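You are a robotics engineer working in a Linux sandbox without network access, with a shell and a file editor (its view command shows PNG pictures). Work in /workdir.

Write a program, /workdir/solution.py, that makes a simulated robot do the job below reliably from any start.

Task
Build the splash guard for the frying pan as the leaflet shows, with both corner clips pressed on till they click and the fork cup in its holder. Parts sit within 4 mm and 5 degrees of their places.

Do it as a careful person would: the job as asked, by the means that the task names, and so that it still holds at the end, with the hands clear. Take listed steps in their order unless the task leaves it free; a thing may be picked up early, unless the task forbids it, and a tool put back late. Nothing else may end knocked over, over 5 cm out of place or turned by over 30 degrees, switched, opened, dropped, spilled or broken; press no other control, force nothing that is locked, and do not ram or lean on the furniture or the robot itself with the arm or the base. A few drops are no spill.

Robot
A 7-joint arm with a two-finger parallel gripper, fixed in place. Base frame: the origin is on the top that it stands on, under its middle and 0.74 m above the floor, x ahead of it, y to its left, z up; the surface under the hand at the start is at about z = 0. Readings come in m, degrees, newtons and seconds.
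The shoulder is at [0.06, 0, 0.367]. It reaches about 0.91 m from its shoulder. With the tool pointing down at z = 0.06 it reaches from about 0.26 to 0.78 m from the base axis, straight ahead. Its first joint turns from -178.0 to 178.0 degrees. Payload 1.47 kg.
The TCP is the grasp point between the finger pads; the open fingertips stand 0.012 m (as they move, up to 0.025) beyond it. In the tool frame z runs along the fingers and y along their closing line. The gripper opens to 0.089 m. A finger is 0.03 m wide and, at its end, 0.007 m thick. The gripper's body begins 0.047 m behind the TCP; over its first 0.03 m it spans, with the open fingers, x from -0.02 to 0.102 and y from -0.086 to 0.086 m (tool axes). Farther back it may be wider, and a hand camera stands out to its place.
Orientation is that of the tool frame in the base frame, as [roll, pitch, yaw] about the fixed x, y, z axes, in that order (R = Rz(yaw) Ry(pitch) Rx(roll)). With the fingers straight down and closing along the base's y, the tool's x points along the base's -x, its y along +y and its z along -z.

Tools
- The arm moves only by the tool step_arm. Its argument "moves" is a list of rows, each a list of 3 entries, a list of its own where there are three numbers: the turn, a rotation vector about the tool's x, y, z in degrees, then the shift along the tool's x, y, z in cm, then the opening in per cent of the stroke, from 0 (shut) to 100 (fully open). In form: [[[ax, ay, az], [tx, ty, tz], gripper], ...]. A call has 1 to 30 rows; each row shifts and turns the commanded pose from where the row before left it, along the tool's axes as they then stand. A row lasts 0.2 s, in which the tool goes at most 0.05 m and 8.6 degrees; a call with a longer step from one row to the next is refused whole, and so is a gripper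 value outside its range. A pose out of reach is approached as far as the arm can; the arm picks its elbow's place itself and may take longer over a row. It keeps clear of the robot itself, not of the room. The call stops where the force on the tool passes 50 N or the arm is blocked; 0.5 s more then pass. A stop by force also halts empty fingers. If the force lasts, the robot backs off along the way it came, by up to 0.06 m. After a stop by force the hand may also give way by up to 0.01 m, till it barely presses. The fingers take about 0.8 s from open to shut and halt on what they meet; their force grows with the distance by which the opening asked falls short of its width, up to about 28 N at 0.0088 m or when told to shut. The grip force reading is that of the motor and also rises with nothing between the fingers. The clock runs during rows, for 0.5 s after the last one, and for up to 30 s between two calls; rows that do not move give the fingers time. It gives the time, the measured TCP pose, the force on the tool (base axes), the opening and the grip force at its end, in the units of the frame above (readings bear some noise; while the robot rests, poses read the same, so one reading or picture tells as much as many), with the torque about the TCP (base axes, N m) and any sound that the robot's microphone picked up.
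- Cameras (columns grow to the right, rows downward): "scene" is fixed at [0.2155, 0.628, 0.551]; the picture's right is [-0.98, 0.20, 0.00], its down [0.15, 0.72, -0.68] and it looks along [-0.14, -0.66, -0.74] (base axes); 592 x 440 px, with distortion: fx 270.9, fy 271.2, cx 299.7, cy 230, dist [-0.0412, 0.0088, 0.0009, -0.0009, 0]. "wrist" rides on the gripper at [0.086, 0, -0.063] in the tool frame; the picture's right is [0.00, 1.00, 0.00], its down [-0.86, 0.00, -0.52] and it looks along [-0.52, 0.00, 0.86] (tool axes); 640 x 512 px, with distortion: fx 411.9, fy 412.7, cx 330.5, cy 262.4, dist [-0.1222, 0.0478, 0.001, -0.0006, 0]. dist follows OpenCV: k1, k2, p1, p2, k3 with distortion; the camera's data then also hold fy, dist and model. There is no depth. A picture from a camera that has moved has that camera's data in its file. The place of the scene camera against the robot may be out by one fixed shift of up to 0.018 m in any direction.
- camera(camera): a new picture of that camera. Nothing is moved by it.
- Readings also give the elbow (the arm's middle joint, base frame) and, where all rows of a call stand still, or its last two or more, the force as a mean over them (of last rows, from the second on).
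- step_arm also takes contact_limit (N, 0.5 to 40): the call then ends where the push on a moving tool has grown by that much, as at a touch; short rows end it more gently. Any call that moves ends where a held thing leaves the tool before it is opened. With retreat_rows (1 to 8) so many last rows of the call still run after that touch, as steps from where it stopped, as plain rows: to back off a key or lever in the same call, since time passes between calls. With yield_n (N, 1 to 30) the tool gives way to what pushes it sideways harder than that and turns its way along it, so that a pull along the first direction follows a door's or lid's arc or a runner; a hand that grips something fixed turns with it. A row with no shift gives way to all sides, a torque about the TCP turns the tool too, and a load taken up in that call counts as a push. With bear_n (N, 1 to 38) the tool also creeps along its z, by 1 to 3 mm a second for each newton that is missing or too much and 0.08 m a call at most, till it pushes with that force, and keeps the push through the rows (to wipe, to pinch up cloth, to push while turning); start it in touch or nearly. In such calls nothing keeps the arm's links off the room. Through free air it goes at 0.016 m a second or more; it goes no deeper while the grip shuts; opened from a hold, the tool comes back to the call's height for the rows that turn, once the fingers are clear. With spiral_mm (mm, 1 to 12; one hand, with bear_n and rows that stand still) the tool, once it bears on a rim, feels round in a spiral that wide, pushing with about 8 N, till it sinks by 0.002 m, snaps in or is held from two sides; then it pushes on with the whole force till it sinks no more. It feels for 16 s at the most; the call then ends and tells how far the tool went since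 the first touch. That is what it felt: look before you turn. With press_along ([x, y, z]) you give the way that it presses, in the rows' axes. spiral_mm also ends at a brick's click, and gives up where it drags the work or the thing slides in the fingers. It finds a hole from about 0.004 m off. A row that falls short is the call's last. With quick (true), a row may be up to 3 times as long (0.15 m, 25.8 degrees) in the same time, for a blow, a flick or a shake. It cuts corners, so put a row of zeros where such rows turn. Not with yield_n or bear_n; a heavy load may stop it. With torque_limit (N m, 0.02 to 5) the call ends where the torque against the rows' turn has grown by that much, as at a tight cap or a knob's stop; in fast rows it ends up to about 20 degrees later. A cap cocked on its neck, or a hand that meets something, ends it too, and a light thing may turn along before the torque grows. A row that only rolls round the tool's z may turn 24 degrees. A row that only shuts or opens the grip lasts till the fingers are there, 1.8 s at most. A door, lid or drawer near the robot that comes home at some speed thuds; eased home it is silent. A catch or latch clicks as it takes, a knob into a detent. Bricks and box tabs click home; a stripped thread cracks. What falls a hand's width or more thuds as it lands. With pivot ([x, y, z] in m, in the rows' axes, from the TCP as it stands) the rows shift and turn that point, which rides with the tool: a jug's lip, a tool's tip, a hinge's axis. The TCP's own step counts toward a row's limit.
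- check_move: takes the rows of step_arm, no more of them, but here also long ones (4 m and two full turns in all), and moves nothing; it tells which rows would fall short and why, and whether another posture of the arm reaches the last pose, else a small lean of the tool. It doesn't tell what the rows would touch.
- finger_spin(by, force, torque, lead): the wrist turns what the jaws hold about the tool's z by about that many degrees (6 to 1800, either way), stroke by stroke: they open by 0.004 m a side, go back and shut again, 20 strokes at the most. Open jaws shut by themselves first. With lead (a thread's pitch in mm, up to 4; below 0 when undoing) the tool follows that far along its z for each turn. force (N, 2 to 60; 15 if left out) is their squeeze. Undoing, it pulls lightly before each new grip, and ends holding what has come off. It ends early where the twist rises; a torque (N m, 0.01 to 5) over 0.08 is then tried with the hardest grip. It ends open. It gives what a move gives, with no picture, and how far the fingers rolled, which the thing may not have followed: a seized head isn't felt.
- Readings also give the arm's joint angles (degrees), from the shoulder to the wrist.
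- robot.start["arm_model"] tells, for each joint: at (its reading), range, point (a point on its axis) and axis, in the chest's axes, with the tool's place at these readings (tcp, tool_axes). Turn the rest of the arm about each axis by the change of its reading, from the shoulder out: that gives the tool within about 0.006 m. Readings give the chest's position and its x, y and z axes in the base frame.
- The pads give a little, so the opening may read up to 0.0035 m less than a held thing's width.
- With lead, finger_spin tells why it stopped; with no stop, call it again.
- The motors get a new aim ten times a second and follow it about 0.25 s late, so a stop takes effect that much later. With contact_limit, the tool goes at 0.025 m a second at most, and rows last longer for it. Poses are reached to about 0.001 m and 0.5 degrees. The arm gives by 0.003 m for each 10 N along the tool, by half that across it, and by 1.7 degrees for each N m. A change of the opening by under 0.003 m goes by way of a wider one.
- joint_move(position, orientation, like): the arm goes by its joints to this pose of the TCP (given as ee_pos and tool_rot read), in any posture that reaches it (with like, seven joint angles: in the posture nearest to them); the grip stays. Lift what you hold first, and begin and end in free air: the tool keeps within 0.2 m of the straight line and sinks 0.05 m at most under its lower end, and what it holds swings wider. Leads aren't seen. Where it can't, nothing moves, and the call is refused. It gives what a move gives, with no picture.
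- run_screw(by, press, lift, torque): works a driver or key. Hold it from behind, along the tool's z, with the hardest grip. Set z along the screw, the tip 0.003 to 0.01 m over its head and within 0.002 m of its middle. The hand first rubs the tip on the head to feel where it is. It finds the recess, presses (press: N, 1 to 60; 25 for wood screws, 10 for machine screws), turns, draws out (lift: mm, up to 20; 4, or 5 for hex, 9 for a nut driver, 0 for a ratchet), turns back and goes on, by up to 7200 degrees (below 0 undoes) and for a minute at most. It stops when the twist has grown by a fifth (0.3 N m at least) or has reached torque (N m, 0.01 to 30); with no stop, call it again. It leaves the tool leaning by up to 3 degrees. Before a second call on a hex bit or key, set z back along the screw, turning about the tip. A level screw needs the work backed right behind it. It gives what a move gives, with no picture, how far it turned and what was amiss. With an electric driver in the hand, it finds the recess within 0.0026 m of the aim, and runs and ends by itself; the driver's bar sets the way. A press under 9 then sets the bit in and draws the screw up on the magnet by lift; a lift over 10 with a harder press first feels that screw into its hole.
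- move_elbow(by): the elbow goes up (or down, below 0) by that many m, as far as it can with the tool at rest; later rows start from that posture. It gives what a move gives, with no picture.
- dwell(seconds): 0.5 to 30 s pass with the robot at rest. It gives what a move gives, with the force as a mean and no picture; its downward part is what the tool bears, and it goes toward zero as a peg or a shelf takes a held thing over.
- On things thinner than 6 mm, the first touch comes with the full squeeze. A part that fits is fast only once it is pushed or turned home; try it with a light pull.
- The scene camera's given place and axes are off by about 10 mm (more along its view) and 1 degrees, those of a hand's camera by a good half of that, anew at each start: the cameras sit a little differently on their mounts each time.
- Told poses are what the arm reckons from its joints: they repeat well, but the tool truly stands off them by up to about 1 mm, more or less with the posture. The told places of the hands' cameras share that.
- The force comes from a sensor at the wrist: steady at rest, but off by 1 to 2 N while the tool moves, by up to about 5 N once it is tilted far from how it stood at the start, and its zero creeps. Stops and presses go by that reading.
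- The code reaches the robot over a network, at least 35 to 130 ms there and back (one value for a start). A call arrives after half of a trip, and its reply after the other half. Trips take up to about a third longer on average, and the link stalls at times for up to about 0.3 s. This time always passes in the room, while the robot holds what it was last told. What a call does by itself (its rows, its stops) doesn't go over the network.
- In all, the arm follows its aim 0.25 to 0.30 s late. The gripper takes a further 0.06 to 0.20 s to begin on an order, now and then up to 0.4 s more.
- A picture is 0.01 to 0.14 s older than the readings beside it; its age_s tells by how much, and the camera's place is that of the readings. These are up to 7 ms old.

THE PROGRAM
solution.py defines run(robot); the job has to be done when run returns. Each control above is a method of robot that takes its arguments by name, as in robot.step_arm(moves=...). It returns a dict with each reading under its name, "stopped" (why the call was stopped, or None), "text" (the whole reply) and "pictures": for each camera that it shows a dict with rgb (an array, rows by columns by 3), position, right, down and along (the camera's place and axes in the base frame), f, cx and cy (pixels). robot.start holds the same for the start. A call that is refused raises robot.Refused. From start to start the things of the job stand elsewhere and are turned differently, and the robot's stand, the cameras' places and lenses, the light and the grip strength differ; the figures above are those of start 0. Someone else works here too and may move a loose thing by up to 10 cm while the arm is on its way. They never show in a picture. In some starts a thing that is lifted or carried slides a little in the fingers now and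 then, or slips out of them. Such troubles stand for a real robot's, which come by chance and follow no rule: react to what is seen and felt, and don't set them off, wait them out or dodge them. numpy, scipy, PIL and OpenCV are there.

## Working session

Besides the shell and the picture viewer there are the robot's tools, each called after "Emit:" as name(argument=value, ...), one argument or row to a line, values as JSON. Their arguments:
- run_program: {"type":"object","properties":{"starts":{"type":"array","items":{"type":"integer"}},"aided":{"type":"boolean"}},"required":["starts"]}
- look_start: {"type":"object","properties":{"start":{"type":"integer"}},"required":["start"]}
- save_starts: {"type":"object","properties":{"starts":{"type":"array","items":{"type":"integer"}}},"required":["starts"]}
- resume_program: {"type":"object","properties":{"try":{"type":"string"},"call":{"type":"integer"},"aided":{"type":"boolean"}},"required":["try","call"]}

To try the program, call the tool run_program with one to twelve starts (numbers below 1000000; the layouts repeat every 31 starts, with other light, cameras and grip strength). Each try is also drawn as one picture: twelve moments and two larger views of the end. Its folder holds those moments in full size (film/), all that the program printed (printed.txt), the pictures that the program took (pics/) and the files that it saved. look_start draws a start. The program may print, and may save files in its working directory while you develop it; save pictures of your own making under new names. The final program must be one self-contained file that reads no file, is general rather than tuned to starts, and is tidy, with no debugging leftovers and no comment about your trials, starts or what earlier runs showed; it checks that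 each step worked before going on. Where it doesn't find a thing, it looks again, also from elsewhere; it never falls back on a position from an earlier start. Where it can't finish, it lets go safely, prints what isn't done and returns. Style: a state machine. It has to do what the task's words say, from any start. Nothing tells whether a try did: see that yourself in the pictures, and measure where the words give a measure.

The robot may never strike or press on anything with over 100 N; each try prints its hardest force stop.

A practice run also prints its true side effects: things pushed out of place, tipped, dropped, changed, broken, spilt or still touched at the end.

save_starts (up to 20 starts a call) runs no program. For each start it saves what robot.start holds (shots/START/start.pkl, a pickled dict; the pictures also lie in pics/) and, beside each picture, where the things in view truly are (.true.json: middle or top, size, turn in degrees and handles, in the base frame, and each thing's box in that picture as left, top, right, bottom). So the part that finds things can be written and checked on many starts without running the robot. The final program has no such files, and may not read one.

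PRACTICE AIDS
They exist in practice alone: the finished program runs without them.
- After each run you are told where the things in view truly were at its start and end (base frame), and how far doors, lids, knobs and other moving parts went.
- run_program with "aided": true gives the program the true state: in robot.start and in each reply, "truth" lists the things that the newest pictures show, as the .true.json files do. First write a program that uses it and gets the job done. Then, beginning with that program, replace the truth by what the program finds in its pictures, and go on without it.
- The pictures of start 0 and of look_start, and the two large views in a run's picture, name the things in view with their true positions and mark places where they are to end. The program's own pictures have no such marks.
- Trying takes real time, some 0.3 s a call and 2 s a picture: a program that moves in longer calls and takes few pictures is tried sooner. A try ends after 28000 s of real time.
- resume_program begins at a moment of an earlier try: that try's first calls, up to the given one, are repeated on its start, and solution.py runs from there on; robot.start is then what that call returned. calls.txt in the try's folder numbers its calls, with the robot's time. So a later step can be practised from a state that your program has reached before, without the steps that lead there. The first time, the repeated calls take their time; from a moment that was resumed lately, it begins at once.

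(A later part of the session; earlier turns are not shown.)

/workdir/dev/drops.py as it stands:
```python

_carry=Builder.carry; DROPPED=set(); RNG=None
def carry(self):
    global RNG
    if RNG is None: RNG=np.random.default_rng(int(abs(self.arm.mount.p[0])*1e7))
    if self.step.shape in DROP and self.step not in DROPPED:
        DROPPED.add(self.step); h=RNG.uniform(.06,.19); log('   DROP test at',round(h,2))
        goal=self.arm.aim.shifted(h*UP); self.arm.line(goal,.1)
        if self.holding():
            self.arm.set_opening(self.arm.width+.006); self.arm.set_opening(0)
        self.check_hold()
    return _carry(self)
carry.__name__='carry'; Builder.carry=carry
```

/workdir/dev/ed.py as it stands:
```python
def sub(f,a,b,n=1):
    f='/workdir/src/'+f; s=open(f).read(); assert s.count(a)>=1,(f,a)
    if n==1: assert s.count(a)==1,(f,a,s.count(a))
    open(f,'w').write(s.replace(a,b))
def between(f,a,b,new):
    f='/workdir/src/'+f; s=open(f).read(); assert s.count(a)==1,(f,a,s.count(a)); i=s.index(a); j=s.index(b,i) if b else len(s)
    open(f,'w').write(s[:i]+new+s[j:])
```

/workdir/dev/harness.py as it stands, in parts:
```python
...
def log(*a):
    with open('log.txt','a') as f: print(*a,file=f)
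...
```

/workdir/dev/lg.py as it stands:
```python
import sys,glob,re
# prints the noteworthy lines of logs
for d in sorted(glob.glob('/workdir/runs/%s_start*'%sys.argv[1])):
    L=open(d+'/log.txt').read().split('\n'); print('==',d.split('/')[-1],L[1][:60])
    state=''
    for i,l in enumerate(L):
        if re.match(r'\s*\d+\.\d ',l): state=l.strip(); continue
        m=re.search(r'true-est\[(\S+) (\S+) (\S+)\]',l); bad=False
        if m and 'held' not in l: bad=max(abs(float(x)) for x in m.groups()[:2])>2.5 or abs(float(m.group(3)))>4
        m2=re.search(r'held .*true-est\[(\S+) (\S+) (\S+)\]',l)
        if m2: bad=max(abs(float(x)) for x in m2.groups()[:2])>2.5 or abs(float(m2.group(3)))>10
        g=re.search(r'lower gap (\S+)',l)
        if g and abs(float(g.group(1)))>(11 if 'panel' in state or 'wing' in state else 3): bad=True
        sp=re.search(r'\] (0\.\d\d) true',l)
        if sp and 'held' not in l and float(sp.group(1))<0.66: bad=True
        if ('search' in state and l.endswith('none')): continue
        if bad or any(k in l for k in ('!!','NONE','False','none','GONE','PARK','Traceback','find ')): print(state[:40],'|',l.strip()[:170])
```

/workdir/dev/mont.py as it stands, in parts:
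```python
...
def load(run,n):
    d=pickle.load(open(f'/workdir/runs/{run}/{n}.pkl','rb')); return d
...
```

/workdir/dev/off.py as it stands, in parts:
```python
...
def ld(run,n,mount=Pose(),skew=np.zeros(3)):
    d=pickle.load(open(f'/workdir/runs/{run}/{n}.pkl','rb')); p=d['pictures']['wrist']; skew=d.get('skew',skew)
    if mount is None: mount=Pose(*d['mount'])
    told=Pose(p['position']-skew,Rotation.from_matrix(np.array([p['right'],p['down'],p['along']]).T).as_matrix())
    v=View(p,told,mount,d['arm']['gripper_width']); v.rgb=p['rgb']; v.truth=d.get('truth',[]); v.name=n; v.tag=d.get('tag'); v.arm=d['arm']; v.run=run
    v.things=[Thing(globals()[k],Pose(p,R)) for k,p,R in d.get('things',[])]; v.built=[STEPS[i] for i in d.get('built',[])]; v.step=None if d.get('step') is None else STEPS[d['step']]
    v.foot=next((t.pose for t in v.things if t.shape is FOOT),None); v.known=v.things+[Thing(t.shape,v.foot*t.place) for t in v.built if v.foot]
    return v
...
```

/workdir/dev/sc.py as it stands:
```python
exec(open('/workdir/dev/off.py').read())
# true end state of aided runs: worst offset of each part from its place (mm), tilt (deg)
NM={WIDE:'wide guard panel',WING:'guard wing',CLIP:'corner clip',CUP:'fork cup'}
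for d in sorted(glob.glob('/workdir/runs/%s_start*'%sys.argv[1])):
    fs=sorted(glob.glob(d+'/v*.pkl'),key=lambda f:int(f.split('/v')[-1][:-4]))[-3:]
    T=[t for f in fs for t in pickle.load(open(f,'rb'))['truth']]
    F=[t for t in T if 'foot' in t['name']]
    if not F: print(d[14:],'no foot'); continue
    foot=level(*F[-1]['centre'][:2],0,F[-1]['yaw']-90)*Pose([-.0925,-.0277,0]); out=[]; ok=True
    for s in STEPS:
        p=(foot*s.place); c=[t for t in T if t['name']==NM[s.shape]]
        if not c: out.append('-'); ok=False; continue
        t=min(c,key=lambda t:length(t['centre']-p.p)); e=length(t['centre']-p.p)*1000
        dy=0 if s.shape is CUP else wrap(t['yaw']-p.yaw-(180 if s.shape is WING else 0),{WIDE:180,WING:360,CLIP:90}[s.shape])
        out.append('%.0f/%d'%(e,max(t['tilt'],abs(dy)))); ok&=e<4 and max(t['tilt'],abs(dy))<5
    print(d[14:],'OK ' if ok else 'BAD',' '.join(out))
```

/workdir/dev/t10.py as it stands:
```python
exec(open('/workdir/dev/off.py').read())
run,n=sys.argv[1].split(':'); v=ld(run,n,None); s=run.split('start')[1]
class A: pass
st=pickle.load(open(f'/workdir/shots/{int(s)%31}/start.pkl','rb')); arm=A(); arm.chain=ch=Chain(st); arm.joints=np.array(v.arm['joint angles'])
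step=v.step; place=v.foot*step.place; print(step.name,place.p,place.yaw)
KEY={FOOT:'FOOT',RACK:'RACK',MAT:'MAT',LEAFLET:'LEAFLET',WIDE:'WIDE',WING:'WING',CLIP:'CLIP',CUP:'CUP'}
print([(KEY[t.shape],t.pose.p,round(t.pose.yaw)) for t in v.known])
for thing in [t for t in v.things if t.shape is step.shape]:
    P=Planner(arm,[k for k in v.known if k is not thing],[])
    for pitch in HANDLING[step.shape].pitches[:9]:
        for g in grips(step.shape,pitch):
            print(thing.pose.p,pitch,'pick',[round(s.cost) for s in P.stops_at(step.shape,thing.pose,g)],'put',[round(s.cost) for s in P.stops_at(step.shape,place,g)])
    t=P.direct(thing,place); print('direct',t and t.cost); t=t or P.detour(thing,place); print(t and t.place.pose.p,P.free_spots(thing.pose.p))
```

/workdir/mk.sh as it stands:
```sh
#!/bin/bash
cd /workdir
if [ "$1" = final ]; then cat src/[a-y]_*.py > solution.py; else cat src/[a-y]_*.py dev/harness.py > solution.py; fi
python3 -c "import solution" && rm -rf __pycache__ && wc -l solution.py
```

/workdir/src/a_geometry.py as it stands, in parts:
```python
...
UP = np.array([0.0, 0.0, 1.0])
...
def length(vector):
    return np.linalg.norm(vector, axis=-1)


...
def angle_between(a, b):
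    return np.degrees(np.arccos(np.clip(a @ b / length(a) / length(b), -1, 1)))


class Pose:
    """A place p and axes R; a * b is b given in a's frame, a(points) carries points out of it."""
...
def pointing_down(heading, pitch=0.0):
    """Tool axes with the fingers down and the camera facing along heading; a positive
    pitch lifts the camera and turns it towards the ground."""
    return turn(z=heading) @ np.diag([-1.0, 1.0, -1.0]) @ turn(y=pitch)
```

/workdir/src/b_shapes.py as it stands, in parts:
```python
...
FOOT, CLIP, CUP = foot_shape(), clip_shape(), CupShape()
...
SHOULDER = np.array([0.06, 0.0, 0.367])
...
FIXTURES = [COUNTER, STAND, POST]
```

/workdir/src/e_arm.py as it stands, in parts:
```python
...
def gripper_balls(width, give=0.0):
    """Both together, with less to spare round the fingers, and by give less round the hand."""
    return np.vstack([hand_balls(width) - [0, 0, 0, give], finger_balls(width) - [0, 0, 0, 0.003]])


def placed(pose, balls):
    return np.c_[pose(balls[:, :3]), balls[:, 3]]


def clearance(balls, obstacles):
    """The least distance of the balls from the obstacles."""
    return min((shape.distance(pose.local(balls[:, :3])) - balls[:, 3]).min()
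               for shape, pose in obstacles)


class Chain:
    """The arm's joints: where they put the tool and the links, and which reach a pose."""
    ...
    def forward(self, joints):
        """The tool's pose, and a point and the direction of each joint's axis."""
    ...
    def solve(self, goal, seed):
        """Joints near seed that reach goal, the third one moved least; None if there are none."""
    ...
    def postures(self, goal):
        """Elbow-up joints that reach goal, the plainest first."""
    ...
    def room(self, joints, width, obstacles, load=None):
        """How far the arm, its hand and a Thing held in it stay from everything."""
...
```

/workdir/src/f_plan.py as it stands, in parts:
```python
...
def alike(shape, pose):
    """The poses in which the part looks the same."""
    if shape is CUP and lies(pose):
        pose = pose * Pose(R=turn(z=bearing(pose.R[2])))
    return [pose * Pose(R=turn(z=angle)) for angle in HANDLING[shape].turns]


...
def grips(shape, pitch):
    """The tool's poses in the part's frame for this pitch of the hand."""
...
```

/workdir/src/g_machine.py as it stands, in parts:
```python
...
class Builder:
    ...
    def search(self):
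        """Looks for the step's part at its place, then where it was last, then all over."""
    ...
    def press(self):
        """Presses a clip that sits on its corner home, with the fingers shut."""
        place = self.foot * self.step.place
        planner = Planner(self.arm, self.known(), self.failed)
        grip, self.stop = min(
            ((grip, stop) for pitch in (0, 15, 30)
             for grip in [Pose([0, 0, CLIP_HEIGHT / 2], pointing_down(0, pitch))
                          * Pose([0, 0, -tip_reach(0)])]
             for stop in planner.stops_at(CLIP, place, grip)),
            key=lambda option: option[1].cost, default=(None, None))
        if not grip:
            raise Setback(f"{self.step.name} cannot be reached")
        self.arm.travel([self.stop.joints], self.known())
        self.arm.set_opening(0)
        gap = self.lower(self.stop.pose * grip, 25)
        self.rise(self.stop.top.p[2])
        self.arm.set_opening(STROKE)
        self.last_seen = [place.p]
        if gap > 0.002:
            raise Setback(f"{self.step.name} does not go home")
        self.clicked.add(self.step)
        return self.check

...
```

Emit:
run_program(
  starts=[200,201,202,203,204,205,206,207,208,209,210,211],
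  aided=true,
)

```text
start 200: the program ran to its end; ended at 332 s after 170 calls; force stops 0; side effects: none; picture: runs/019_start200/film.png
truly, at the start (base frame, m): splash guard foot middle [0.31, 0.227, 0.033], turned -104.0 degrees; wide guard panel middle [0.329, -0.139, 0.083], turned 2.0 degrees; guard wing middle [0.327, -0.084, 0.083], turned -178.0 degrees; guard wing middle [0.325, -0.029, 0.083], turned -178.0 degrees; fork cup middle [0.161, 0.548, 0.024], turned -90.0 degrees; corner clip middle [0.375, 0.476, 0.02], turned 83.0 degrees; corner clip middle [0.471, 0.564, 0.012], turned -28.0 degrees; teal clip board middle [0.32, 0.508, 0.004], turned 90.0 degrees
truly, at the end (base frame, m): splash guard foot middle [0.31, 0.227, 0.033], turned -104.0 degrees; wide guard panel middle [0.406, 0.232, 0.091], turned 76.0 degrees; guard wing middle [0.346, 0.386, 0.091], turned -14.0 degrees; guard wing middle [0.281, 0.123, 0.091], turned -14.0 degrees; fork cup middle [0.231, 0.09, 0.053], turned -77.0 degrees; corner clip middle [0.374, 0.101, 0.164], turned 76.0 degrees; corner clip middle [0.439, 0.363, 0.164], turned -104.0 degrees
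The splash guard is built.

start 201: the program ran to its end; ended at 320 s after 158 calls; force stops 0; side effects: none; picture: runs/019_start201/film.png
truly, at the start (base frame, m): splash guard foot middle [0.318, 0.232, 0.033], turned 90.0 degrees; wide guard panel middle [0.315, -0.129, 0.083], turned -2.0 degrees; guard wing middle [0.316, -0.074, 0.083], turned 178.0 degrees; guard wing middle [0.318, -0.019, 0.083], turned 178.0 degrees; fork cup middle [0.247, 0.508, 0.051], turned 36.0 degrees; corner clip middle [0.3, 0.687, 0.012], turned -158.0 degrees; corner clip middle [0.474, 0.523, 0.012], turned -101.0 degrees; splash guard leaflet middle [-0.027, 0.447, 0.133], turned 106.0 degrees; teal clip board middle [0.328, 0.511, 0.004], turned 88.0 degrees
truly, at the end (base frame, m): splash guard foot middle [0.318, 0.232, 0.033], turned 90.0 degrees; wide guard panel middle [0.226, 0.204, 0.091], turned 90.0 degrees; guard wing middle [0.323, 0.069, 0.091], turned -180.0 degrees; guard wing middle [0.322, 0.339, 0.091], turned -180.0 degrees; fork cup middle [0.361, 0.383, 0.053], turned 5.0 degrees; corner clip middle [0.227, 0.069, 0.164], turned 91.0 degrees; corner clip middle [0.225, 0.339, 0.164], turned -89.0 degrees
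The splash guard is built.

start 202: the program ran to its end; ended at 315 s after 158 calls; force stops 0; side effects: none; picture: runs/019_start202/film.png
truly, at the start (base frame, m): splash guard foot middle [0.36, 0.176, 0.033], turned 96.0 degrees; wide guard panel middle [0.348, -0.187, 0.083], turned -4.0 degrees; guard wing middle [0.352, -0.132, 0.083], turned 176.0 degrees; guard wing middle [0.356, -0.077, 0.083], turned 176.0 degrees; fork cup middle [0.309, 0.438, 0.051], turned 160.0 degrees; corner clip middle [0.428, 0.422, 0.02], turned 86.0 degrees; corner clip middle [0.415, 0.571, 0.012], turned 112.0 degrees; teal clip board middle [0.372, 0.451, 0.004], turned 93.0 degrees
truly, at the end (base frame, m): splash guard foot middle [0.36, 0.176, 0.033], turned 96.0 degrees; wide guard panel middle [0.272, 0.14, 0.091], turned 96.0 degrees; guard wing middle [0.381, 0.015, 0.091], turned -174.0 degrees; guard wing middle [0.354, 0.283, 0.091], turned -174.0 degrees; fork cup middle [0.388, 0.33, 0.053], turned 136.0 degrees; corner clip middle [0.259, 0.274, 0.164], turned 96.0 degrees; corner clip middle [0.286, 0.006, 0.164], turned 96.0 degrees
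The splash guard is built.

start 203: the program ran to its end; ended at 335 s after 175 calls; force stops 0; side effects: none; picture: runs/019_start203/film.png
truly, at the start (base frame, m): splash guard foot middle [0.33, 0.281, 0.033], turned -88.0 degrees; wide guard panel middle [0.396, -0.092, 0.083], turned 2.0 degrees; guard wing middle [0.395, -0.037, 0.083], turned -178.0 degrees; guard wing middle [0.393, 0.019, 0.083], turned -178.0 degrees; fork cup middle [0.507, 0.44, 0.043], turned 70.0 degrees; corner clip middle [0.508, 0.312, 0.012], turned 39.0 degrees; corner clip middle [0.491, 0.679, 0.012], turned 135.0 degrees; slotted panel board middle [0.395, -0.039, 0.019], turned 92.0 degrees
truly, at the end (base frame, m): splash guard foot middle [0.33, 0.281, 0.033], turned -88.0 degrees; wide guard panel middle [0.421, 0.312, 0.091], turned 92.0 degrees; guard wing middle [0.322, 0.443, 0.091], turned 2.0 degrees; guard wing middle [0.328, 0.174, 0.091], turned 2.0 degrees; fork cup middle [0.507, 0.44, 0.043], turned 70.0 degrees; corner clip middle [0.424, 0.177, 0.164], turned 1.0 degrees; corner clip middle [0.538, 0.745, 0.012], turned 136.0 degrees; teal clip board middle [0.37, 0.558, 0.004], turned 90.0 degrees
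grip: the other clip is not where it was
plan: there is no grip that brings the other clip to its place
plan: there is no grip that brings the other clip to its place
plan: there is no grip that brings the other clip to its place
plan: there is no grip that brings the other clip to its place
Not done: the other clip, the fork cup

start 204: the program ran to its end; ended at 458 s after 243 calls; force stops 0; side effects: none; picture: runs/019_start204/film.png
truly, at the start (base frame, m): splash guard foot middle [0.392, 0.17, 0.033], turned 93.0 degrees; wide guard panel middle [0.361, -0.191, 0.083], turned -3.0 degrees; guard wing middle [0.364, -0.136, 0.083], turned 177.0 degrees; guard wing middle [0.367, -0.081, 0.083], turned 177.0 degrees; fork cup middle [0.29, 0.602, 0.043], turned 130.0 degrees; corner clip middle [0.501, 0.535, 0.012], turned 99.0 degrees; corner clip middle [0.373, 0.614, 0.012], turned 125.0 degrees; slotted panel board middle [0.364, -0.139, 0.019], turned 87.0 degrees
truly, at the end (base frame, m): splash guard foot middle [0.392, 0.17, 0.033], turned 93.0 degrees; wide guard panel middle [0.302, 0.136, 0.091], turned 93.0 degrees; guard wing middle [0.407, 0.008, 0.091], turned -177.0 degrees; guard wing middle [0.391, 0.277, 0.091], turned -177.0 degrees; fork cup middle [0.428, 0.323, 0.053], turned 74.0 degrees; corner clip middle [0.294, 0.271, 0.164], turned 3.0 degrees; corner clip middle [0.309, 0.001, 0.164], turned -87.0 degrees
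seat: the wide panel has slipped out of the fingers
carry: the held thing left the tool; the commanded pose is now the measured one
grip: the fork cup is not where it was
The splash guard is built.

start 205: the program ran to its end; ended at 365 s after 181 calls; force stops 0; side effects: none; picture: runs/019_start205/film.png
truly, at the start (base frame, m): splash guard foot middle [0.3, 0.228, 0.033], turned 90.0 degrees; wide guard panel middle [0.317, -0.136, 0.083], turned 9.0 degrees; guard wing middle [0.309, -0.081, 0.083], turned -171.0 degrees; guard wing middle [0.3, -0.027, 0.083], turned -171.0 degrees; fork cup middle [0.292, 0.484, 0.051], turned 31.0 degrees; corner clip middle [0.469, 0.197, 0.012], turned -6.0 degrees; corner clip middle [0.357, 0.678, 0.012], turned 83.0 degrees; slotted panel board middle [0.309, -0.084, 0.019], turned 99.0 degrees
truly, at the end (base frame, m): splash guard foot middle [0.3, 0.228, 0.033], turned 90.0 degrees; wide guard panel middle [0.208, 0.202, 0.091], turned 90.0 degrees; guard wing middle [0.305, 0.066, 0.091], turned 180.0 degrees; guard wing middle [0.305, 0.336, 0.091], turned 180.0 degrees; fork cup middle [0.342, 0.379, 0.053], turned 30.0 degrees; corner clip middle [0.208, 0.337, 0.164], turned 0.0 degrees; corner clip middle [0.208, 0.067, 0.164], turned -90.0 degrees
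grip: the clip by the holder is not where it was
The splash guard is built.

start 206: the program ran to its end; ended at 323 s after 168 calls; force stops 0; side effects: none; picture: runs/019_start206/film.png
truly, at the start (base frame, m): splash guard foot middle [0.35, 0.278, 0.033], turned 90.0 degrees; wide guard panel middle [0.363, -0.075, 0.083], turned -1.0 degrees; guard wing middle [0.364, -0.02, 0.083], turned 179.0 degrees; guard wing middle [0.366, 0.035, 0.083], turned 179.0 degrees; fork cup middle [0.245, 0.56, 0.046], turned 19.0 degrees; corner clip middle [0.499, 0.194, 0.012], turned 5.0 degrees; corner clip middle [0.269, 0.724, 0.012], turned -71.0 degrees; slotted panel board middle [0.364, -0.023, 0.019], turned 89.0 degrees
truly, at the end (base frame, m): splash guard foot middle [0.35, 0.278, 0.033], turned 90.0 degrees; wide guard panel middle [0.258, 0.252, 0.091], turned 90.0 degrees; guard wing middle [0.355, 0.116, 0.091], turned 180.0 degrees; guard wing middle [0.355, 0.386, 0.091], turned 180.0 degrees; fork cup middle [0.394, 0.43, 0.053], turned 3.0 degrees; corner clip middle [0.258, 0.387, 0.164], turned 90.0 degrees; corner clip middle [0.258, 0.117, 0.164], turned 0.0 degrees
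The splash guard is built.

start 207: the program ran to its end; ended at 412 s after 192 calls; force stops 0; side effects: none; picture: runs/019_start207/film.png
truly, at the start (base frame, m): splash guard foot middle [0.352, 0.298, 0.033], turned -17.0 degrees; wide guard panel middle [0.323, -0.013, 0.083], turned 0.0 degrees; guard wing middle [0.323, 0.042, 0.083], turned -180.0 degrees; guard wing middle [0.323, 0.097, 0.083], turned -180.0 degrees; fork cup middle [0.453, 0.592, 0.043], turned -133.0 degrees; corner clip middle [0.328, 0.502, 0.012], turned 90.0 degrees; corner clip middle [0.44, 0.711, 0.012], turned 176.0 degrees; teal clip board middle [0.298, 0.61, 0.004], turned 95.0 degrees; splash guard leaflet middle [-0.032, 0.575, 0.133], turned 95.0 degrees
truly, at the end (base frame, m): splash guard foot middle [0.352, 0.298, 0.033], turned -17.0 degrees; wide guard panel middle [0.354, 0.394, 0.091], turned -17.0 degrees; guard wing middle [0.196, 0.343, 0.091], turned 73.0 degrees; guard wing middle [0.454, 0.262, 0.091], turned 73.0 degrees; fork cup middle [0.483, 0.213, 0.053], turned -106.0 degrees; corner clip middle [0.483, 0.353, 0.164], turned 72.0 degrees; corner clip middle [0.225, 0.434, 0.164], turned -108.0 degrees
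The splash guard is built.

start 208: the program ran to its end; ended at 356 s after 181 calls; force stops 0; side effects: none; picture: runs/019_start208/film.png
truly, at the start (base frame, m): splash guard foot middle [0.298, 0.235, 0.033], turned 91.0 degrees; wide guard panel middle [0.319, -0.134, 0.083], turned -7.0 degrees; guard wing middle [0.325, -0.079, 0.083], turned 173.0 degrees; guard wing middle [0.332, -0.025, 0.083], turned 173.0 degrees; fork cup middle [0.458, 0.218, 0.043], turned 46.0 degrees; corner clip middle [0.375, 0.629, 0.012], turned 3.0 degrees; corner clip middle [0.464, 0.482, 0.012], turned 20.0 degrees; splash guard leaflet middle [-0.05, 0.459, 0.133], turned 89.0 degrees; teal clip board middle [0.302, 0.51, 0.004], turned 93.0 degrees
truly, at the end (base frame, m): splash guard foot middle [0.298, 0.235, 0.033], turned 91.0 degrees; wide guard panel middle [0.207, 0.207, 0.091], turned 91.0 degrees; guard wing middle [0.307, 0.073, 0.091], turned -179.0 degrees; guard wing middle [0.301, 0.343, 0.091], turned -179.0 degrees; fork cup middle [0.337, 0.388, 0.053], turned 50.0 degrees; corner clip middle [0.21, 0.072, 0.164], turned 91.0 degrees; corner clip middle [0.203, 0.342, 0.164], turned 2.0 degrees
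seat: the other clip has slipped out of the fingers
press: the other clip does not go home
The splash guard is built.

start 209: the program ran to its end; ended at 315 s after 159 calls; force stops 0; side effects: none; picture: runs/019_start209/film.png
truly, at the start (base frame, m): splash guard foot middle [0.306, 0.279, 0.033], turned 90.0 degrees; wide guard panel middle [0.326, -0.063, 0.083], turned -3.0 degrees; guard wing middle [0.329, -0.008, 0.083], turned 177.0 degrees; guard wing middle [0.332, 0.047, 0.083], turned 177.0 degrees; fork cup middle [0.409, 0.646, 0.046], turned 156.0 degrees; corner clip middle [0.467, 0.564, 0.012], turned -110.0 degrees; corner clip middle [0.452, 0.216, 0.012], turned 4.0 degrees; slotted panel board middle [0.329, -0.01, 0.019], turned 87.0 degrees; teal clip board middle [0.327, 0.564, 0.004], turned 85.0 degrees
truly, at the end (base frame, m): splash guard foot middle [0.306, 0.279, 0.033], turned 90.0 degrees; wide guard panel middle [0.214, 0.252, 0.091], turned 90.0 degrees; guard wing middle [0.312, 0.117, 0.091], turned -180.0 degrees; guard wing middle [0.311, 0.387, 0.091], turned -180.0 degrees; fork cup middle [0.349, 0.431, 0.053], turned -39.0 degrees; corner clip middle [0.214, 0.117, 0.164], turned -90.0 degrees; corner clip middle [0.214, 0.387, 0.164], turned 90.0 degrees
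The splash guard is built.

start 210: the program ran to its end; ended at 350 s after 184 calls; force stops 0; side effects: none; picture: runs/019_start210/film.png
truly, at the start (base frame, m): splash guard foot middle [0.347, 0.184, 0.033], turned 89.0 degrees; wide guard panel middle [0.374, -0.187, 0.083], turned 6.0 degrees; guard wing middle [0.368, -0.132, 0.083], turned -174.0 degrees; guard wing middle [0.362, -0.077, 0.083], turned -174.0 degrees; fork cup middle [0.414, 0.62, 0.043], turned 26.0 degrees; corner clip middle [0.503, 0.21, 0.012], turned 48.0 degrees; corner clip middle [0.519, 0.383, 0.012], turned 65.0 degrees; slotted panel board middle [0.368, -0.134, 0.019], turned 96.0 degrees
truly, at the end (base frame, m): splash guard foot middle [0.347, 0.184, 0.033], turned 89.0 degrees; wide guard panel middle [0.254, 0.158, 0.091], turned 89.0 degrees; guard wing middle [0.348, 0.021, 0.091], turned 179.0 degrees; guard wing middle [0.353, 0.291, 0.091], turned 179.0 degrees; fork cup middle [0.393, 0.334, 0.053], turned -72.0 degrees; corner clip middle [0.257, 0.293, 0.164], turned 89.0 degrees; corner clip middle [0.251, 0.023, 0.164], turned -1.0 degrees
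carry: the fork cup has slipped out of the fingers
The splash guard is built.

start 211: the program ran to its end; ended at 413 s after 217 calls; force stops 0; side effects: none; picture: runs/019_start211/film.png
truly, at the start (base frame, m): splash guard foot middle [0.277, 0.23, 0.033], turned -78.0 degrees; wide guard panel middle [0.305, -0.128, 0.083], turned 1.0 degrees; guard wing middle [0.303, -0.073, 0.083], turned -179.0 degrees; guard wing middle [0.302, -0.018, 0.083], turned -179.0 degrees; fork cup middle [0.193, 0.51, 0.043], turned 178.0 degrees; corner clip middle [0.471, 0.172, 0.012], turned 12.0 degrees; corner clip middle [0.408, 0.547, 0.02], turned 86.0 degrees; splash guard leaflet middle [-0.066, 0.455, 0.133], turned 98.0 degrees; teal clip board middle [0.347, 0.526, 0.004], turned 79.0 degrees
truly, at the end (base frame, m): splash guard foot middle [0.277, 0.23, 0.033], turned -78.0 degrees; wide guard panel middle [0.361, 0.275, 0.091], turned 102.0 degrees; guard wing middle [0.294, 0.123, 0.091], turned 12.0 degrees; guard wing middle [0.24, 0.388, 0.091], turned 12.0 degrees; fork cup middle [0.266, 0.074, 0.053], turned 171.0 degrees; corner clip middle [0.388, 0.143, 0.164], turned 12.0 degrees; corner clip middle [0.333, 0.408, 0.164], turned 102.0 degrees
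grip: the clip by the holder is not where it was
carry: the fork cup has slipped out of the fingers
The splash guard is built.
```

```bash
cd /workdir && python3 dev/sc.py 019; python3 dev/lg.py 019 | cut -c1-200 | head -90; ls runs/019_start203/*.pkl | tail -1
```

```text
019_start200 OK  1/0 1/0 1/0 1/0 1/0 1/0
019_start201 OK  1/0 0/0 1/0 1/1 2/1 1/0
019_start202 OK  2/1 1/0 0/0 2/1 2/1 2/0
019_start203 BAD 0/0 2/0 2/0 2/1 270/1 379/0
019_start204 OK  2/0 1/0 3/0 1/0 2/0 1/0
019_start205 OK  2/0 1/0 1/0 2/0 2/0 1/0
019_start206 OK  2/0 1/0 1/0 2/0 2/0 1/0
019_start207 OK  2/0 1/0 1/0 2/1 2/1 1/0
019_start208 OK  2/0 1/0 2/0 1/1 2/0 2/0
019_start209 OK  1/0 1/0 2/0 1/0 1/0 1/0
019_start210 OK  0/0 0/0 0/0 1/0 1/0 1/0
019_start211 OK  2/0 2/0 1/0 2/0 1/0 1/0
== 019_start200    mount [-0.709  4.145  1.536] [-0.149 -0.297  0.981] skew 
312.1 check    v33 the fork cup | at_place the fork cup none
320.7 inspect  v36 | foot [-0.171  0.919] 0.09 true-est[0.8 0.1 0.0] tilt 0/0
== 019_start201    mount [ 1.56  -7.075 -7.464] [-0.204  0.172 -0.255] skew 
== 019_start202    mount [ 0.25   0.132 -7.234] [-0.023 -0.097 -0.141] skew 
== 019_start203    mount [ 0.365  1.314 -9.536] [-0.263 -0.017  0.303] skew 
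237.7 grip     v25 the other clip | GONE v25 corner clip [0.49  0.679 0.012] true-est[48.0 65.6 -0.4] tilt 0/0
237.7 grip     v25 the other clip | !! Setback the other clip is not where it was [0.4809, 0.671, 0.037] 0.0499
246.1 search   v26 the other clip | find corner clip ('corner clip', array([0.539, 0.746, 0.012]), 0, 0.71, 'true-est[-0.9 -1.1 -0.0] tilt 0/0')
268.0 plan     v30 the other clip | !! DeadEnd there is no grip that brings the other clip to its place [0.5433, 0.5826, 0.2947] 0.0889
290.7 plan     v34 the other clip | !! DeadEnd there is no grip that brings the other clip to its place [0.5437, 0.6341, 0.2949] 0.0889
311.6 plan     v38 the other clip | !! DeadEnd there is no grip that brings the other clip to its place [0.5433, 0.6339, 0.2945] 0.0889
332.4 plan     v42 the other clip | !! DeadEnd there is no grip that brings the other clip to its place [0.5436, 0.634, 0.2948] 0.0889
== 019_start204    mount [3.814 3.077 2.742] [0.533 0.39  0.213] skew [-0.9 
76.9 seat     v10 the wide panel | foot [ 0.131 -0.334] -0.02 true-est[-1.3 2.1 -0.0] tilt 0/0 | held [-0.2  0.   0.1] [0. 0. 0.] true-est[-0.0 0.3 -38.8] tilt 0/0
76.9 seat     v10 the wide panel | lower gap 76.7 xy [0.379 0.336] F [-0.3, -0.6, 0.0]  stopped in row 6: the held thing left the too
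76.9 seat     v10 the wide panel | !! Mishap the wide panel has slipped out of the fingers [0.3028, 0.1358, 0.223] 0.0
244.0 carry    v27 the other clip | !! Mishap the held thing left the tool; the commanded pose is now the measured one [0.4827, 0.2576, 0.2606] 0.0
252.1 search   v27 the other clip | find corner clip ('corner clip', array([0.51 , 0.312, 0.015]), 90, 0.75, 'true-est[-0.4 1.8 -0.0] tilt 90/90')
269.7 plan     v31 the other clip | from [0.51  0.312 0.015] tilt 90 to [0.36  0.461 0.023] lean 15 15 cost 57 PARK
295.5 park     v33 the other clip | lower gap 3.5 xy [0.168 0.33 ] F [-0.6, -1.0, 0.2]  stopped in row 10: the force on the tool chan
311.0 search   v34 the other clip | find corner clip ('corner clip', array([0.361, 0.461, 0.023]), 90, 0.68, 'true-est[-1.5 1.6 -0.0] tilt 90/90')
376.3 grip     v43 the fork cup | GONE v43 fork cup [0.29  0.602 0.042] true-est[78.3 -32.0 0.9] tilt 0/0
376.3 grip     v43 the fork cup | !! Setback the fork cup is not where it was [0.29, 0.602, 0.075] 0.0683
384.5 search   v44 the fork cup | find fork cup ('fork cup', array([0.37 , 0.568, 0.042]), 0, 0.97, 'true-est[-2.1 2.0 1.1] tilt 0/0')
== 019_start205    mount [ 5.803  1.442 -1.59 ] [-0.238  0.1   -0.524] skew 
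203.0 grip     v21 the clip by the holde | GONE v21 corner clip [0.47  0.197 0.012] true-est[9.2 72.2 -0.4] tilt 0/0
203.0 grip     v21 the clip by the holde | !! Setback the clip by the holder is not where it was [0.4697, 0.1967, 0.0403] 0.05
211.7 search   v22 the clip by the holde | find corner clip ('corner clip', array([0.481, 0.268, 0.012]), 0, 0.67, 'true-est[-1.6 0.9 -0.0] tilt 0/0')
== 019_start206    mount [ 3.474  5.775 -5.331] [-0.047 -0.471 -0.279] skew 
== 019_start207    mount [-0.142  0.668 13.507] [-0.083  0.154 -0.05 ] skew 
222.8 seat     v22 the clip by the holde | lower gap 14.7 xy [0.791 0.565] F [-0.1, 0.3, 1.2]  stopped in row 4: the force on the tool chang
240.6 plan     v25 the other clip | from [0.441 0.712 0.012] tilt 0 to [0.26  0.719 0.012] lean 30 30 cost 101 PARK
297.4 search   v28 the other clip | find corner clip ('corner clip', array([0.261, 0.72 , 0.012]), 0, 0.84, 'true-est[-0.8 0.2 -0.0] tilt 0/0')
397.5 inspect  v40 | foot [-0.11  -0.308] 0.01 true-est[-0.6 -0.2 -0.0] tilt 0/0
== 019_start208    mount [ 2.018 -3.549  3.316] [ 0.193 -0.601  0.343] skew 
245.2 seat     v26 the other clip | lower gap 16.0 xy [-0.574  0.243] F [-0.2, -0.1, 0.2]  stopped in row 3: the held thing left the too
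245.2 seat     v26 the other clip | !! Mishap the other clip has slipped out of the fingers [0.2093, 0.0719, 0.2099] 0.0
262.8 press    v29 the other clip | lower gap 3.3 xy [1.76  1.018] F [-0.4, -2.3, 4.0] snap stopped in row 5: the force on the tool chang
262.8 press    v29 the other clip | !! Setback the other clip does not go home [0.2117, 0.0768, 0.267] 0.0887
311.1 seat     v33 the fork cup | lower gap 9.8 xy [-0.098  0.582] F [0.1, -0.9, 0.3]  stopped in row 10: the force on the tool chan
311.1 seat     v33 the fork cup | lower gap 6.8 xy [-0.561 -0.287] F [-0.2, -0.1, 0.4]  stopped in row 9: the force on the tool chang
== 019_start209    mount [ 3.255 -4.297  2.375] [ 0.187 -0.284 -0.204] skew 
== 019_start210    mount [-4.556 -4.858 -0.364] [-0.481 -0.068 -0.153] skew 
73.0 seat     v10 the wide panel | foot [-0.189 -0.841] 0.16 true-est[0.9 0.6 -0.0] tilt 0/0 | held [ 0.4  0.  -0.5] [0. 0. 0.] true-est[-0.4 1.1 -18.4] tilt 0/0
73.0 seat     v10 the wide panel | lower gap 18.7 xy [-0.431 -0.159] F [0.0, 0.2, 0.4]  stopped in row 9: the force on the tool chang
269.2 carry    v30 the fork cup | !! Mishap the fork cup has slipped out of the fingers [0.4105, 0.6214, 0.1887] 0.0
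274.3 search   v30 the fork cup | find fork cup ('fork cup', array([0.414, 0.623, 0.042]), 0, 0.98, 'true-est[1.3 0.3 1.1] tilt 0/0')
== 019_start211    mount [ 5.786  1.389 -0.325] [-0.084 -0.387 -0.528] skew 
203.9 grip     v21 the clip by the holde | GONE v21 corner clip [0.406 0.548 0.02 ] true-est[-98.0 -13.7 -0.3] tilt 0/0
203.9 grip     v21 the clip by the holde | !! Setback the clip by the holder is not where it was [0.4057, 0.5477, 0.0484] 0.0501
212.1 search   v22 the clip by the holde | find corner clip None
253.4 seat     v28 the clip by the holde | lower gap 4.5 xy [ 0.772 -0.099] F [0.6, -0.5, 0.4] snap stopped in row 4: the force on the tool chang
263.2 search   v30 the other clip | find corner clip ('corner clip', array([0.306, 0.534, 0.02 ]), 0, 0.8, 'true-est[2.3 -0.2 -0.0] tilt 0/0')
335.1 carry    v40 the fork cup | !! Mishap the fork cup has slipped out of the fingers [0.1943, 0.512, 0.2006] 0.0
340.2 search   v40 the fork cup | find fork cup ('fork cup', array([0.194, 0.507, 0.042]), 0, 0.91, 'true-est[1.4 0.1 1.1] tilt 0/0')
401.5 inspect  v48 | foot [-0.584 -0.421] 0.05 true-est[0.6 0.1 -0.0] tilt 0/0
runs/019_start203/v41.pkl
```

```bash
cd /workdir && python3 dev/t10.py 019_start203:v41 | cut -c1-250; cat > /tmp/q.py <<'E'
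exec(open('/workdir/dev/off.py').read())
v=ld('019_start203','v41',None); st=pickle.load(open('/workdir/shots/17/start.pkl','rb')); ch=Chain(st); print(st['arm_model']['range'],ch.low)
c=[t for t in v.things if t.shape is CLIP][0]
for pitch in (30,45,60):
    for g in grips(CLIP,pitch):
        for same in alike(CLIP,c.pose):
            tool=same*g; w=length(tool([0,0,-.247])-SHOULDER)
            if w<.79: print(pitch,round(w,3),[j.round(0) for j in ch.postures(tool)][:1],'hand',round(clearance(placed(tool,gripper_balls(.05)),FIXTURES),4), round(angle_between(tool.R[:,2],-UP)))
for j4 in (28,20,10,0):
    t,p,a=ch.forward(np.array([0,60,0,j4,0,0,0.])); print(j4,length(t([0,0,-.247])-SHOULDER))
E
python3 /tmp/q.py; cat dev/t12.py
```

```text
the other clip [0.42 0.45 0.16] -178.44682518588942
[('LEAFLET', array([0.1 , 0.52, 0.  ]), -7), ('RACK', array([ 0.39, -0.04, -0.  ]), 2), ('MAT', array([ 0.37,  0.56, -0.  ]), 0), ('CUP', array([0.51, 0.44, 0.04]), 0), ('FOOT', array([ 0.42,  0.31, -0.  ]), -178), ('CLIP', array([0.54, 0.75, 0.01]),
[0.54 0.75 0.01] 0 pick [] put [18, 18, 18, 18]
[0.54 0.75 0.01] -15 pick [] put [34, 34, 35, 35]
[0.54 0.75 0.01] 15 pick [] put [35, 35, 34, 34]
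[0.54 0.75 0.01] -30 pick [] put [51, 50, 52, 52]
[0.54 0.75 0.01] 30 pick [] put [52, 52, 51, 50]
[0.54 0.75 0.01] -45 pick [] put []
[0.54 0.75 0.01] 45 pick [] put [69, 69]
[0.54 0.75 0.01] -60 pick [] put []
[0.54 0.75 0.01] 60 pick [] put [90, 90]
direct None
None [array([0.32, 0.68, 0.03]), array([0.4 , 0.68, 0.03]), array([0.36, 0.74, 0.03]), array([0.44, 0.74, 0.03]), array([0.28, 0.74, 0.03]), array([0.22, 0.58, 0.03]), array([0.24, 0.66, 0.03]), array([0.32, 0.56, 0.03])]
[[-175.0, 175.0], [-116.0, 118.0], [-175.0, 175.0], [-3.0, 181.0], [-175.0, 175.0], [-95.0, 178.0], [-175.0, 175.0]] [-171. -112. -171.   28. -171.  -91. -171.]
30 0.763 [] hand 0.0148 30
45 0.717 [] hand 0.0113 45
60 0.692 [] hand 0.0081 60
28 0.6716656758785419
20 0.6674892319309769
10 0.6577624462874596
0 0.6431026329735116
# planner coverage for dropped clips and cups
exec(open('/workdir/dev/t3.py').read().split("if __name__")[0])
kind=sys.argv[1]; rng=np.random.default_rng(int(sys.argv[2])); N=int(sys.argv[3]); res=[]
for it in range(N):
    s=rng.integers(31); st=pickle.load(open(f'/workdir/shots/{s}/start.pkl','rb')); arm=A(); arm.chain=Chain(st); arm.joints=np.array([40,-10,0,120,0,60,40.])
    foot,K=world(s); k={'clip':3+rng.integers(2),'cup':5}[kind]; step=STEPS[k]
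    built=[Thing(t.shape,foot*t.place) for t in STEPS[:k]]
    loose=[t for t in K if t.shape is step.shape]; src=loose[rng.integers(len(loose))]
    K=[t for t in K if t.shape not in PANELS and t is not src and not (t.shape is CLIP and k>3)]+built
    place=foot*step.place
    while True:
        f=0 if rng.random()<.75 else rng.random()
        p=src.pose.p*(1-f)+place.p*f+rng.normal(0,.06,3)
        R=turn(z=rng.uniform(0,360))@([np.eye(3),LYING,turn(y=180)][rng.choice(3,p=[.35,.4,.25])] if kind=='clip' else LYING)
        pose=resting(step.shape,R,p,K)
        if p[0]<.53 and clearance(placed(pose,step.shape.balls),[t for t in K if t.shape not in (MAT,)]+FIXTURES[1:])>-.0005: break
    thing=Thing(step.shape,pose); out=[]; t0=time.time()
    for hop in range(5):
        tr_=None
        for give,way in itertools.product(GIVES,(Planner.direct,Planner.detour)):
            tr_=way(Planner(arm,K,[],give),thing,place)
            if tr_: break
        if not tr_: out.append('NONE'); break
        out.append(way.__name__+('*' if give else ''))
        if way is Planner.direct: break
        thing=Thing(step.shape,tr_.place.pose)
    res.append(not out[-1].startswith("direct"))
    near=min(((sh.distance(ps.local([pose.p]))[0],i) for i,(sh,ps) in enumerate(K) if sh is not MAT))
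    nm={FOOT:'FOOT',RACK:'RACK',LEAFLET:'LEAFLET',WIDE:'WIDE',WING:'WING',CLIP:'CLIP',CUP:'CUP'}[K[near[1]].shape]
    if res[-1] or len(out)>2 or len(sys.argv)>4: print(s,pose.p,'tilt %d'%round(pose.tilt),'axis %d'%wrap(bearing(pose.R[:,2])-bearing(pose.p-SHOULDER)),'r %.2f'%length((pose.p-SHOULDER)[:2]),nm,'%.3f'%near[0],'foot',foot.local(pose.p)[:2],out,'%.0fs'%(time.time()-t0),flush=True)
print(kind,'none',sum(res),'of',N)
```

```bash
cd /workdir && cat > /tmp/q.py <<'E'
exec(open('/workdir/dev/off.py').read())
st=pickle.load(open('/workdir/shots/17/start.pkl','rb')); ch=Chain(st); print(ch.points,ch.zero)
def far(pitch,head,low):
    ch.low[3]=low; best=None
    seed=np.array([57,60,0,60,0,100,0.]) 
    R=pointing_down(57+head,pitch); j=None
    for r in np.arange(.70,1,.002):
        tip=np.array([.06+r*np.cos(1),r*np.sin(1),.012]); goal=Pose(tip-R[:,2]*.0235,R)
        j=next(ch.postures(goal),None) if j is None else ch.solve(goal,j)
        if j is None:
            if best: break
            continue
        best=(round(r,3),j.round(0),'room %.3f'%ch.room(j,.05,[]))
    return best
for low in (28,15):
  for pitch in (0,30,45,60,70): print(low,pitch,far(pitch,180,low))
print(far(-45,0,28))
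E
python3 /tmp/q.py; grep -h "corner clip\|fork cup" /dev/null; python3 - <<'E'
import glob,re,numpy as np
for f in sorted(glob.glob('/workdir/runs/0*/log.txt')):
    for l in open(f):
        m=re.search(r'GONE \S+ (corner clip|fork cup) \[(.*?)\] true-est\[(\S+) (\S+) (\S+)\]',l)
        if m:
            p=np.array(m.group(2).split(),float); d=np.array(m.groups()[2:],float)/1000
            if .04<np.hypot(*d[:2])<.11 and abs(d[2])<.01: q=p+d; print(f.split('/')[3],m.group(1),'r %.2f -> %.2f'%(np.hypot(p[0]-.06,p[1]),np.hypot(q[0]-.06,q[1])),q[:2].round(2),end=' | ')
E
```

```text
[[ 0.06 -0.    0.37]
 [ 0.06 -0.    0.37]
 [-0.01 -0.18  0.59]
 [ 0.04 -0.17  0.61]
 [ 0.33  0.03  0.6 ]
 [ 0.33  0.03  0.6 ]
 [ 0.38  0.08  0.51]] [  69.68  -41.27  -43.62  136.7   -27.77   77.36 -139.3 ]
28 0 (np.float64(0.718), array([57., 83., -0., 31.,  0., 66.,  0.]), 'room 0.017')
28 30 (np.float64(0.828), array([57., 89., -0., 32., -0., 29.,  1.]), 'room 0.011')
28 45 (np.float64(0.854), array([57., 95., -0., 32., -0.,  8.,  1.]), 'room 0.007')
28 60 (np.float64(0.854), array([ 58., 103.,  -1.,  28.,   1., -11.,   1.]), 'room 0.004')
28 70 (np.float64(0.834), array([ 58., 106.,  -1.,  32.,   1., -28.,   0.]), 'room -0.027')
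15 0 (np.float64(0.718), array([57., 83., -0., 31.,  0., 66.,  0.]), 'room 0.017')
15 30 (np.float64(0.83), array([57., 92., -0., 26., -0., 32.,  1.]), 'room 0.011')
15 45 (np.float64(0.856), array([57., 98., -0., 26., -0., 11.,  1.]), 'room 0.007')
15 60 (np.float64(0.854), array([ 58., 103.,  -1.,  28.,   1., -11.,   1.]), 'room 0.004')
15 70 (np.float64(0.836), array([ 58., 109.,  -1.,  26.,   2., -25.,   0.]), 'room -0.027')
(np.float64(0.854), array([  55.,   95.,    7.,   31.,  -16.,    9., -171.]), 'room -0.011')
016_start38 corner clip r 0.67 -> 0.65 [0.47 0.5 ] | 016_start44 fork cup r 0.92 -> 0.96 [0.14 0.96] | 019_start203 corner clip r 0.80 -> 0.88 [0.54 0.74] | 019_start204 fork cup r 0.64 -> 0.65 [0.37 0.57] | 019_start205 corner clip r 0.45 -> 0.50 [0.48 0.27] | 019_start211 corner clip r 0.65 -> 0.59 [0.31 0.53] | 
```

```bash
cd /workdir && python3 - <<'E'
import cv2,numpy as np
ims=[]
for r in ('013_start4','014_start26'):
    im=cv2.imread(f'runs/{r}/film.png'); ims.append(im[im.shape[0]-400:])
cv2.imwrite('pics/o.png',np.vstack(ims))
E
for r in 013_start4 014_start26; do cat runs/$r/printed.txt; grep '!!' runs/$r/log.txt | cut -c1-170 | head -5; done
```

```text
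carry: the wide panel has slipped out of the fingers
carry: the wide panel has slipped out of the fingers
carry: the wing by the holder has slipped out of the fingers
carry: the arm was stopped on its way (the held thing left the tool; the commanded pose is now the measured one)
examine: the other wing is not where it was
examine: the other wing is not where it was
examine: the other wing is not where it was
examine: the other wing is not where it was
examine: the other wing is not where it was
examine: the other wing is not where it was
examine: the other wing is not where it was
Not done: the other wing, the clip by the holder, the other clip, the fork cup
   !! Mishap the wide panel has slipped out of the fingers [0.344, -0.0783, 0.3353] 0.0
   !! Mishap the wide panel has slipped out of the fingers [0.3425, -0.0753, 0.3106] 0.0
   !! Mishap the wing by the holder has slipped out of the fingers [0.3539, 0.0332, 0.3356] 0.0
   !! Setback the arm was stopped on its way (the held thing left the tool; the commanded pose is now the measured one) [0.3751, 0.1202, 0.3353] 0.0
   !! Mishap the other wing is not where it was [0.3516, -0.0927, 0.3602] 0.0888
carry: the wing by the holder has slipped out of the fingers
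plan: there is no grip that brings the wing by the holder to its place
plan: there is no grip that brings the wing by the holder to its place
plan: there is no grip that brings the wing by the holder to its place
plan: there is no grip that brings the wing by the holder to its place
plan: there is no grip that brings the wing by the holder to its place
plan: there is no grip that brings the wing by the holder to its place
plan: there is no grip that brings the wing by the holder to its place
Not done: the wing by the holder, the other wing, the clip by the holder, the other clip, the fork cup
   !! Mishap the wing by the holder has slipped out of the fingers [0.3939, 0.0249, 0.3356] 0.0
   !! Setback there is no grip that brings the wing by the holder to its place [0.3942, 0.0305, 0.3601] 0.0889
   !! Setback there is no grip that brings the wing by the holder to its place [0.3951, 0.0304, 0.3605] 0.0889
   !! Setback there is no grip that brings the wing by the holder to its place [0.3946, 0.03, 0.3602] 0.0889
   !! Setback there is no grip that brings the wing by the holder to its place [0.3946, 0.0299, 0.3602] 0.0889
```

View /workdir/pics/o.png

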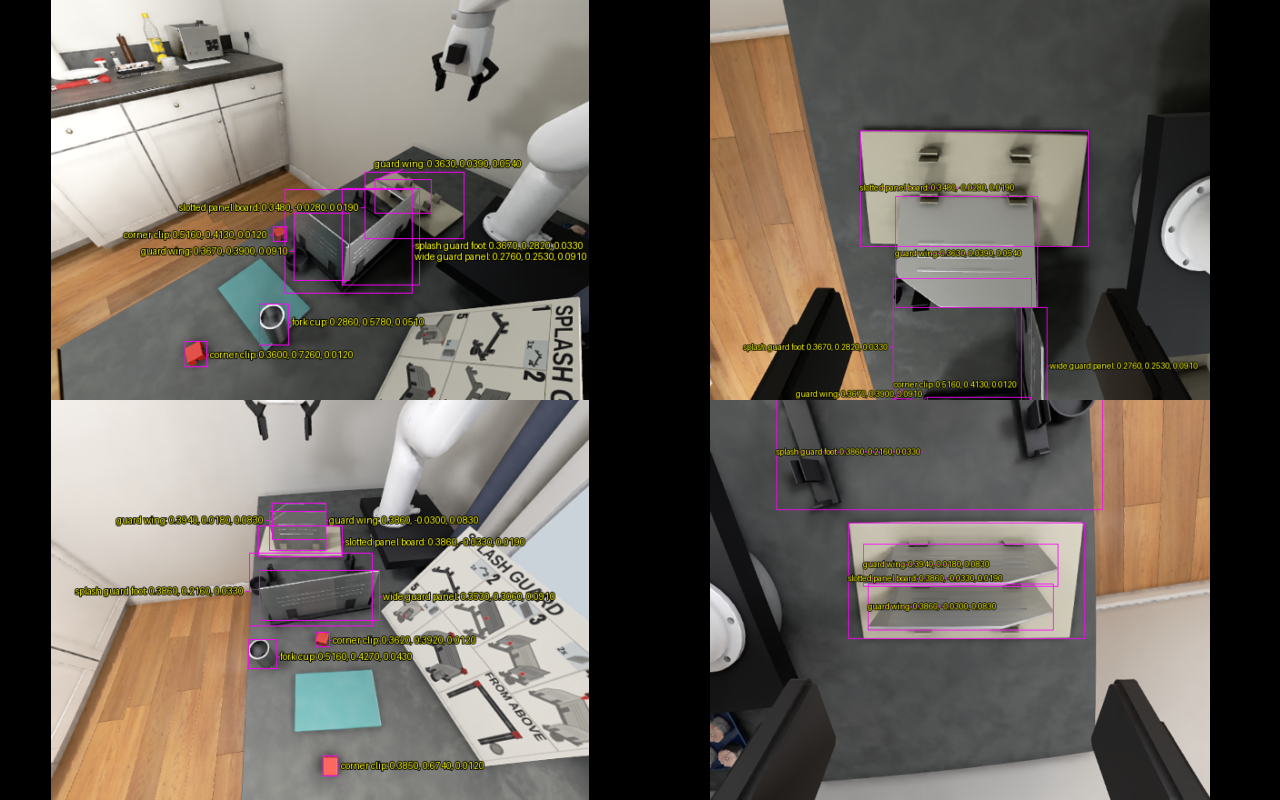

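```bash
cd /workdir && cat > /tmp/e.py <<'E'
exec(open('/workdir/dev/ed.py').read())
sub('g_machine.py','        if gap > 0.002:\n','        if gap > (0.005 if self.step in self.clicked else 0.002):\n')
E
python3 /tmp/e.py; ./mk.sh && (echo "DROP=(CLIP,CUP)"; cat dev/drops.py) >> solution.py
```

```text
1682 solution.py
```

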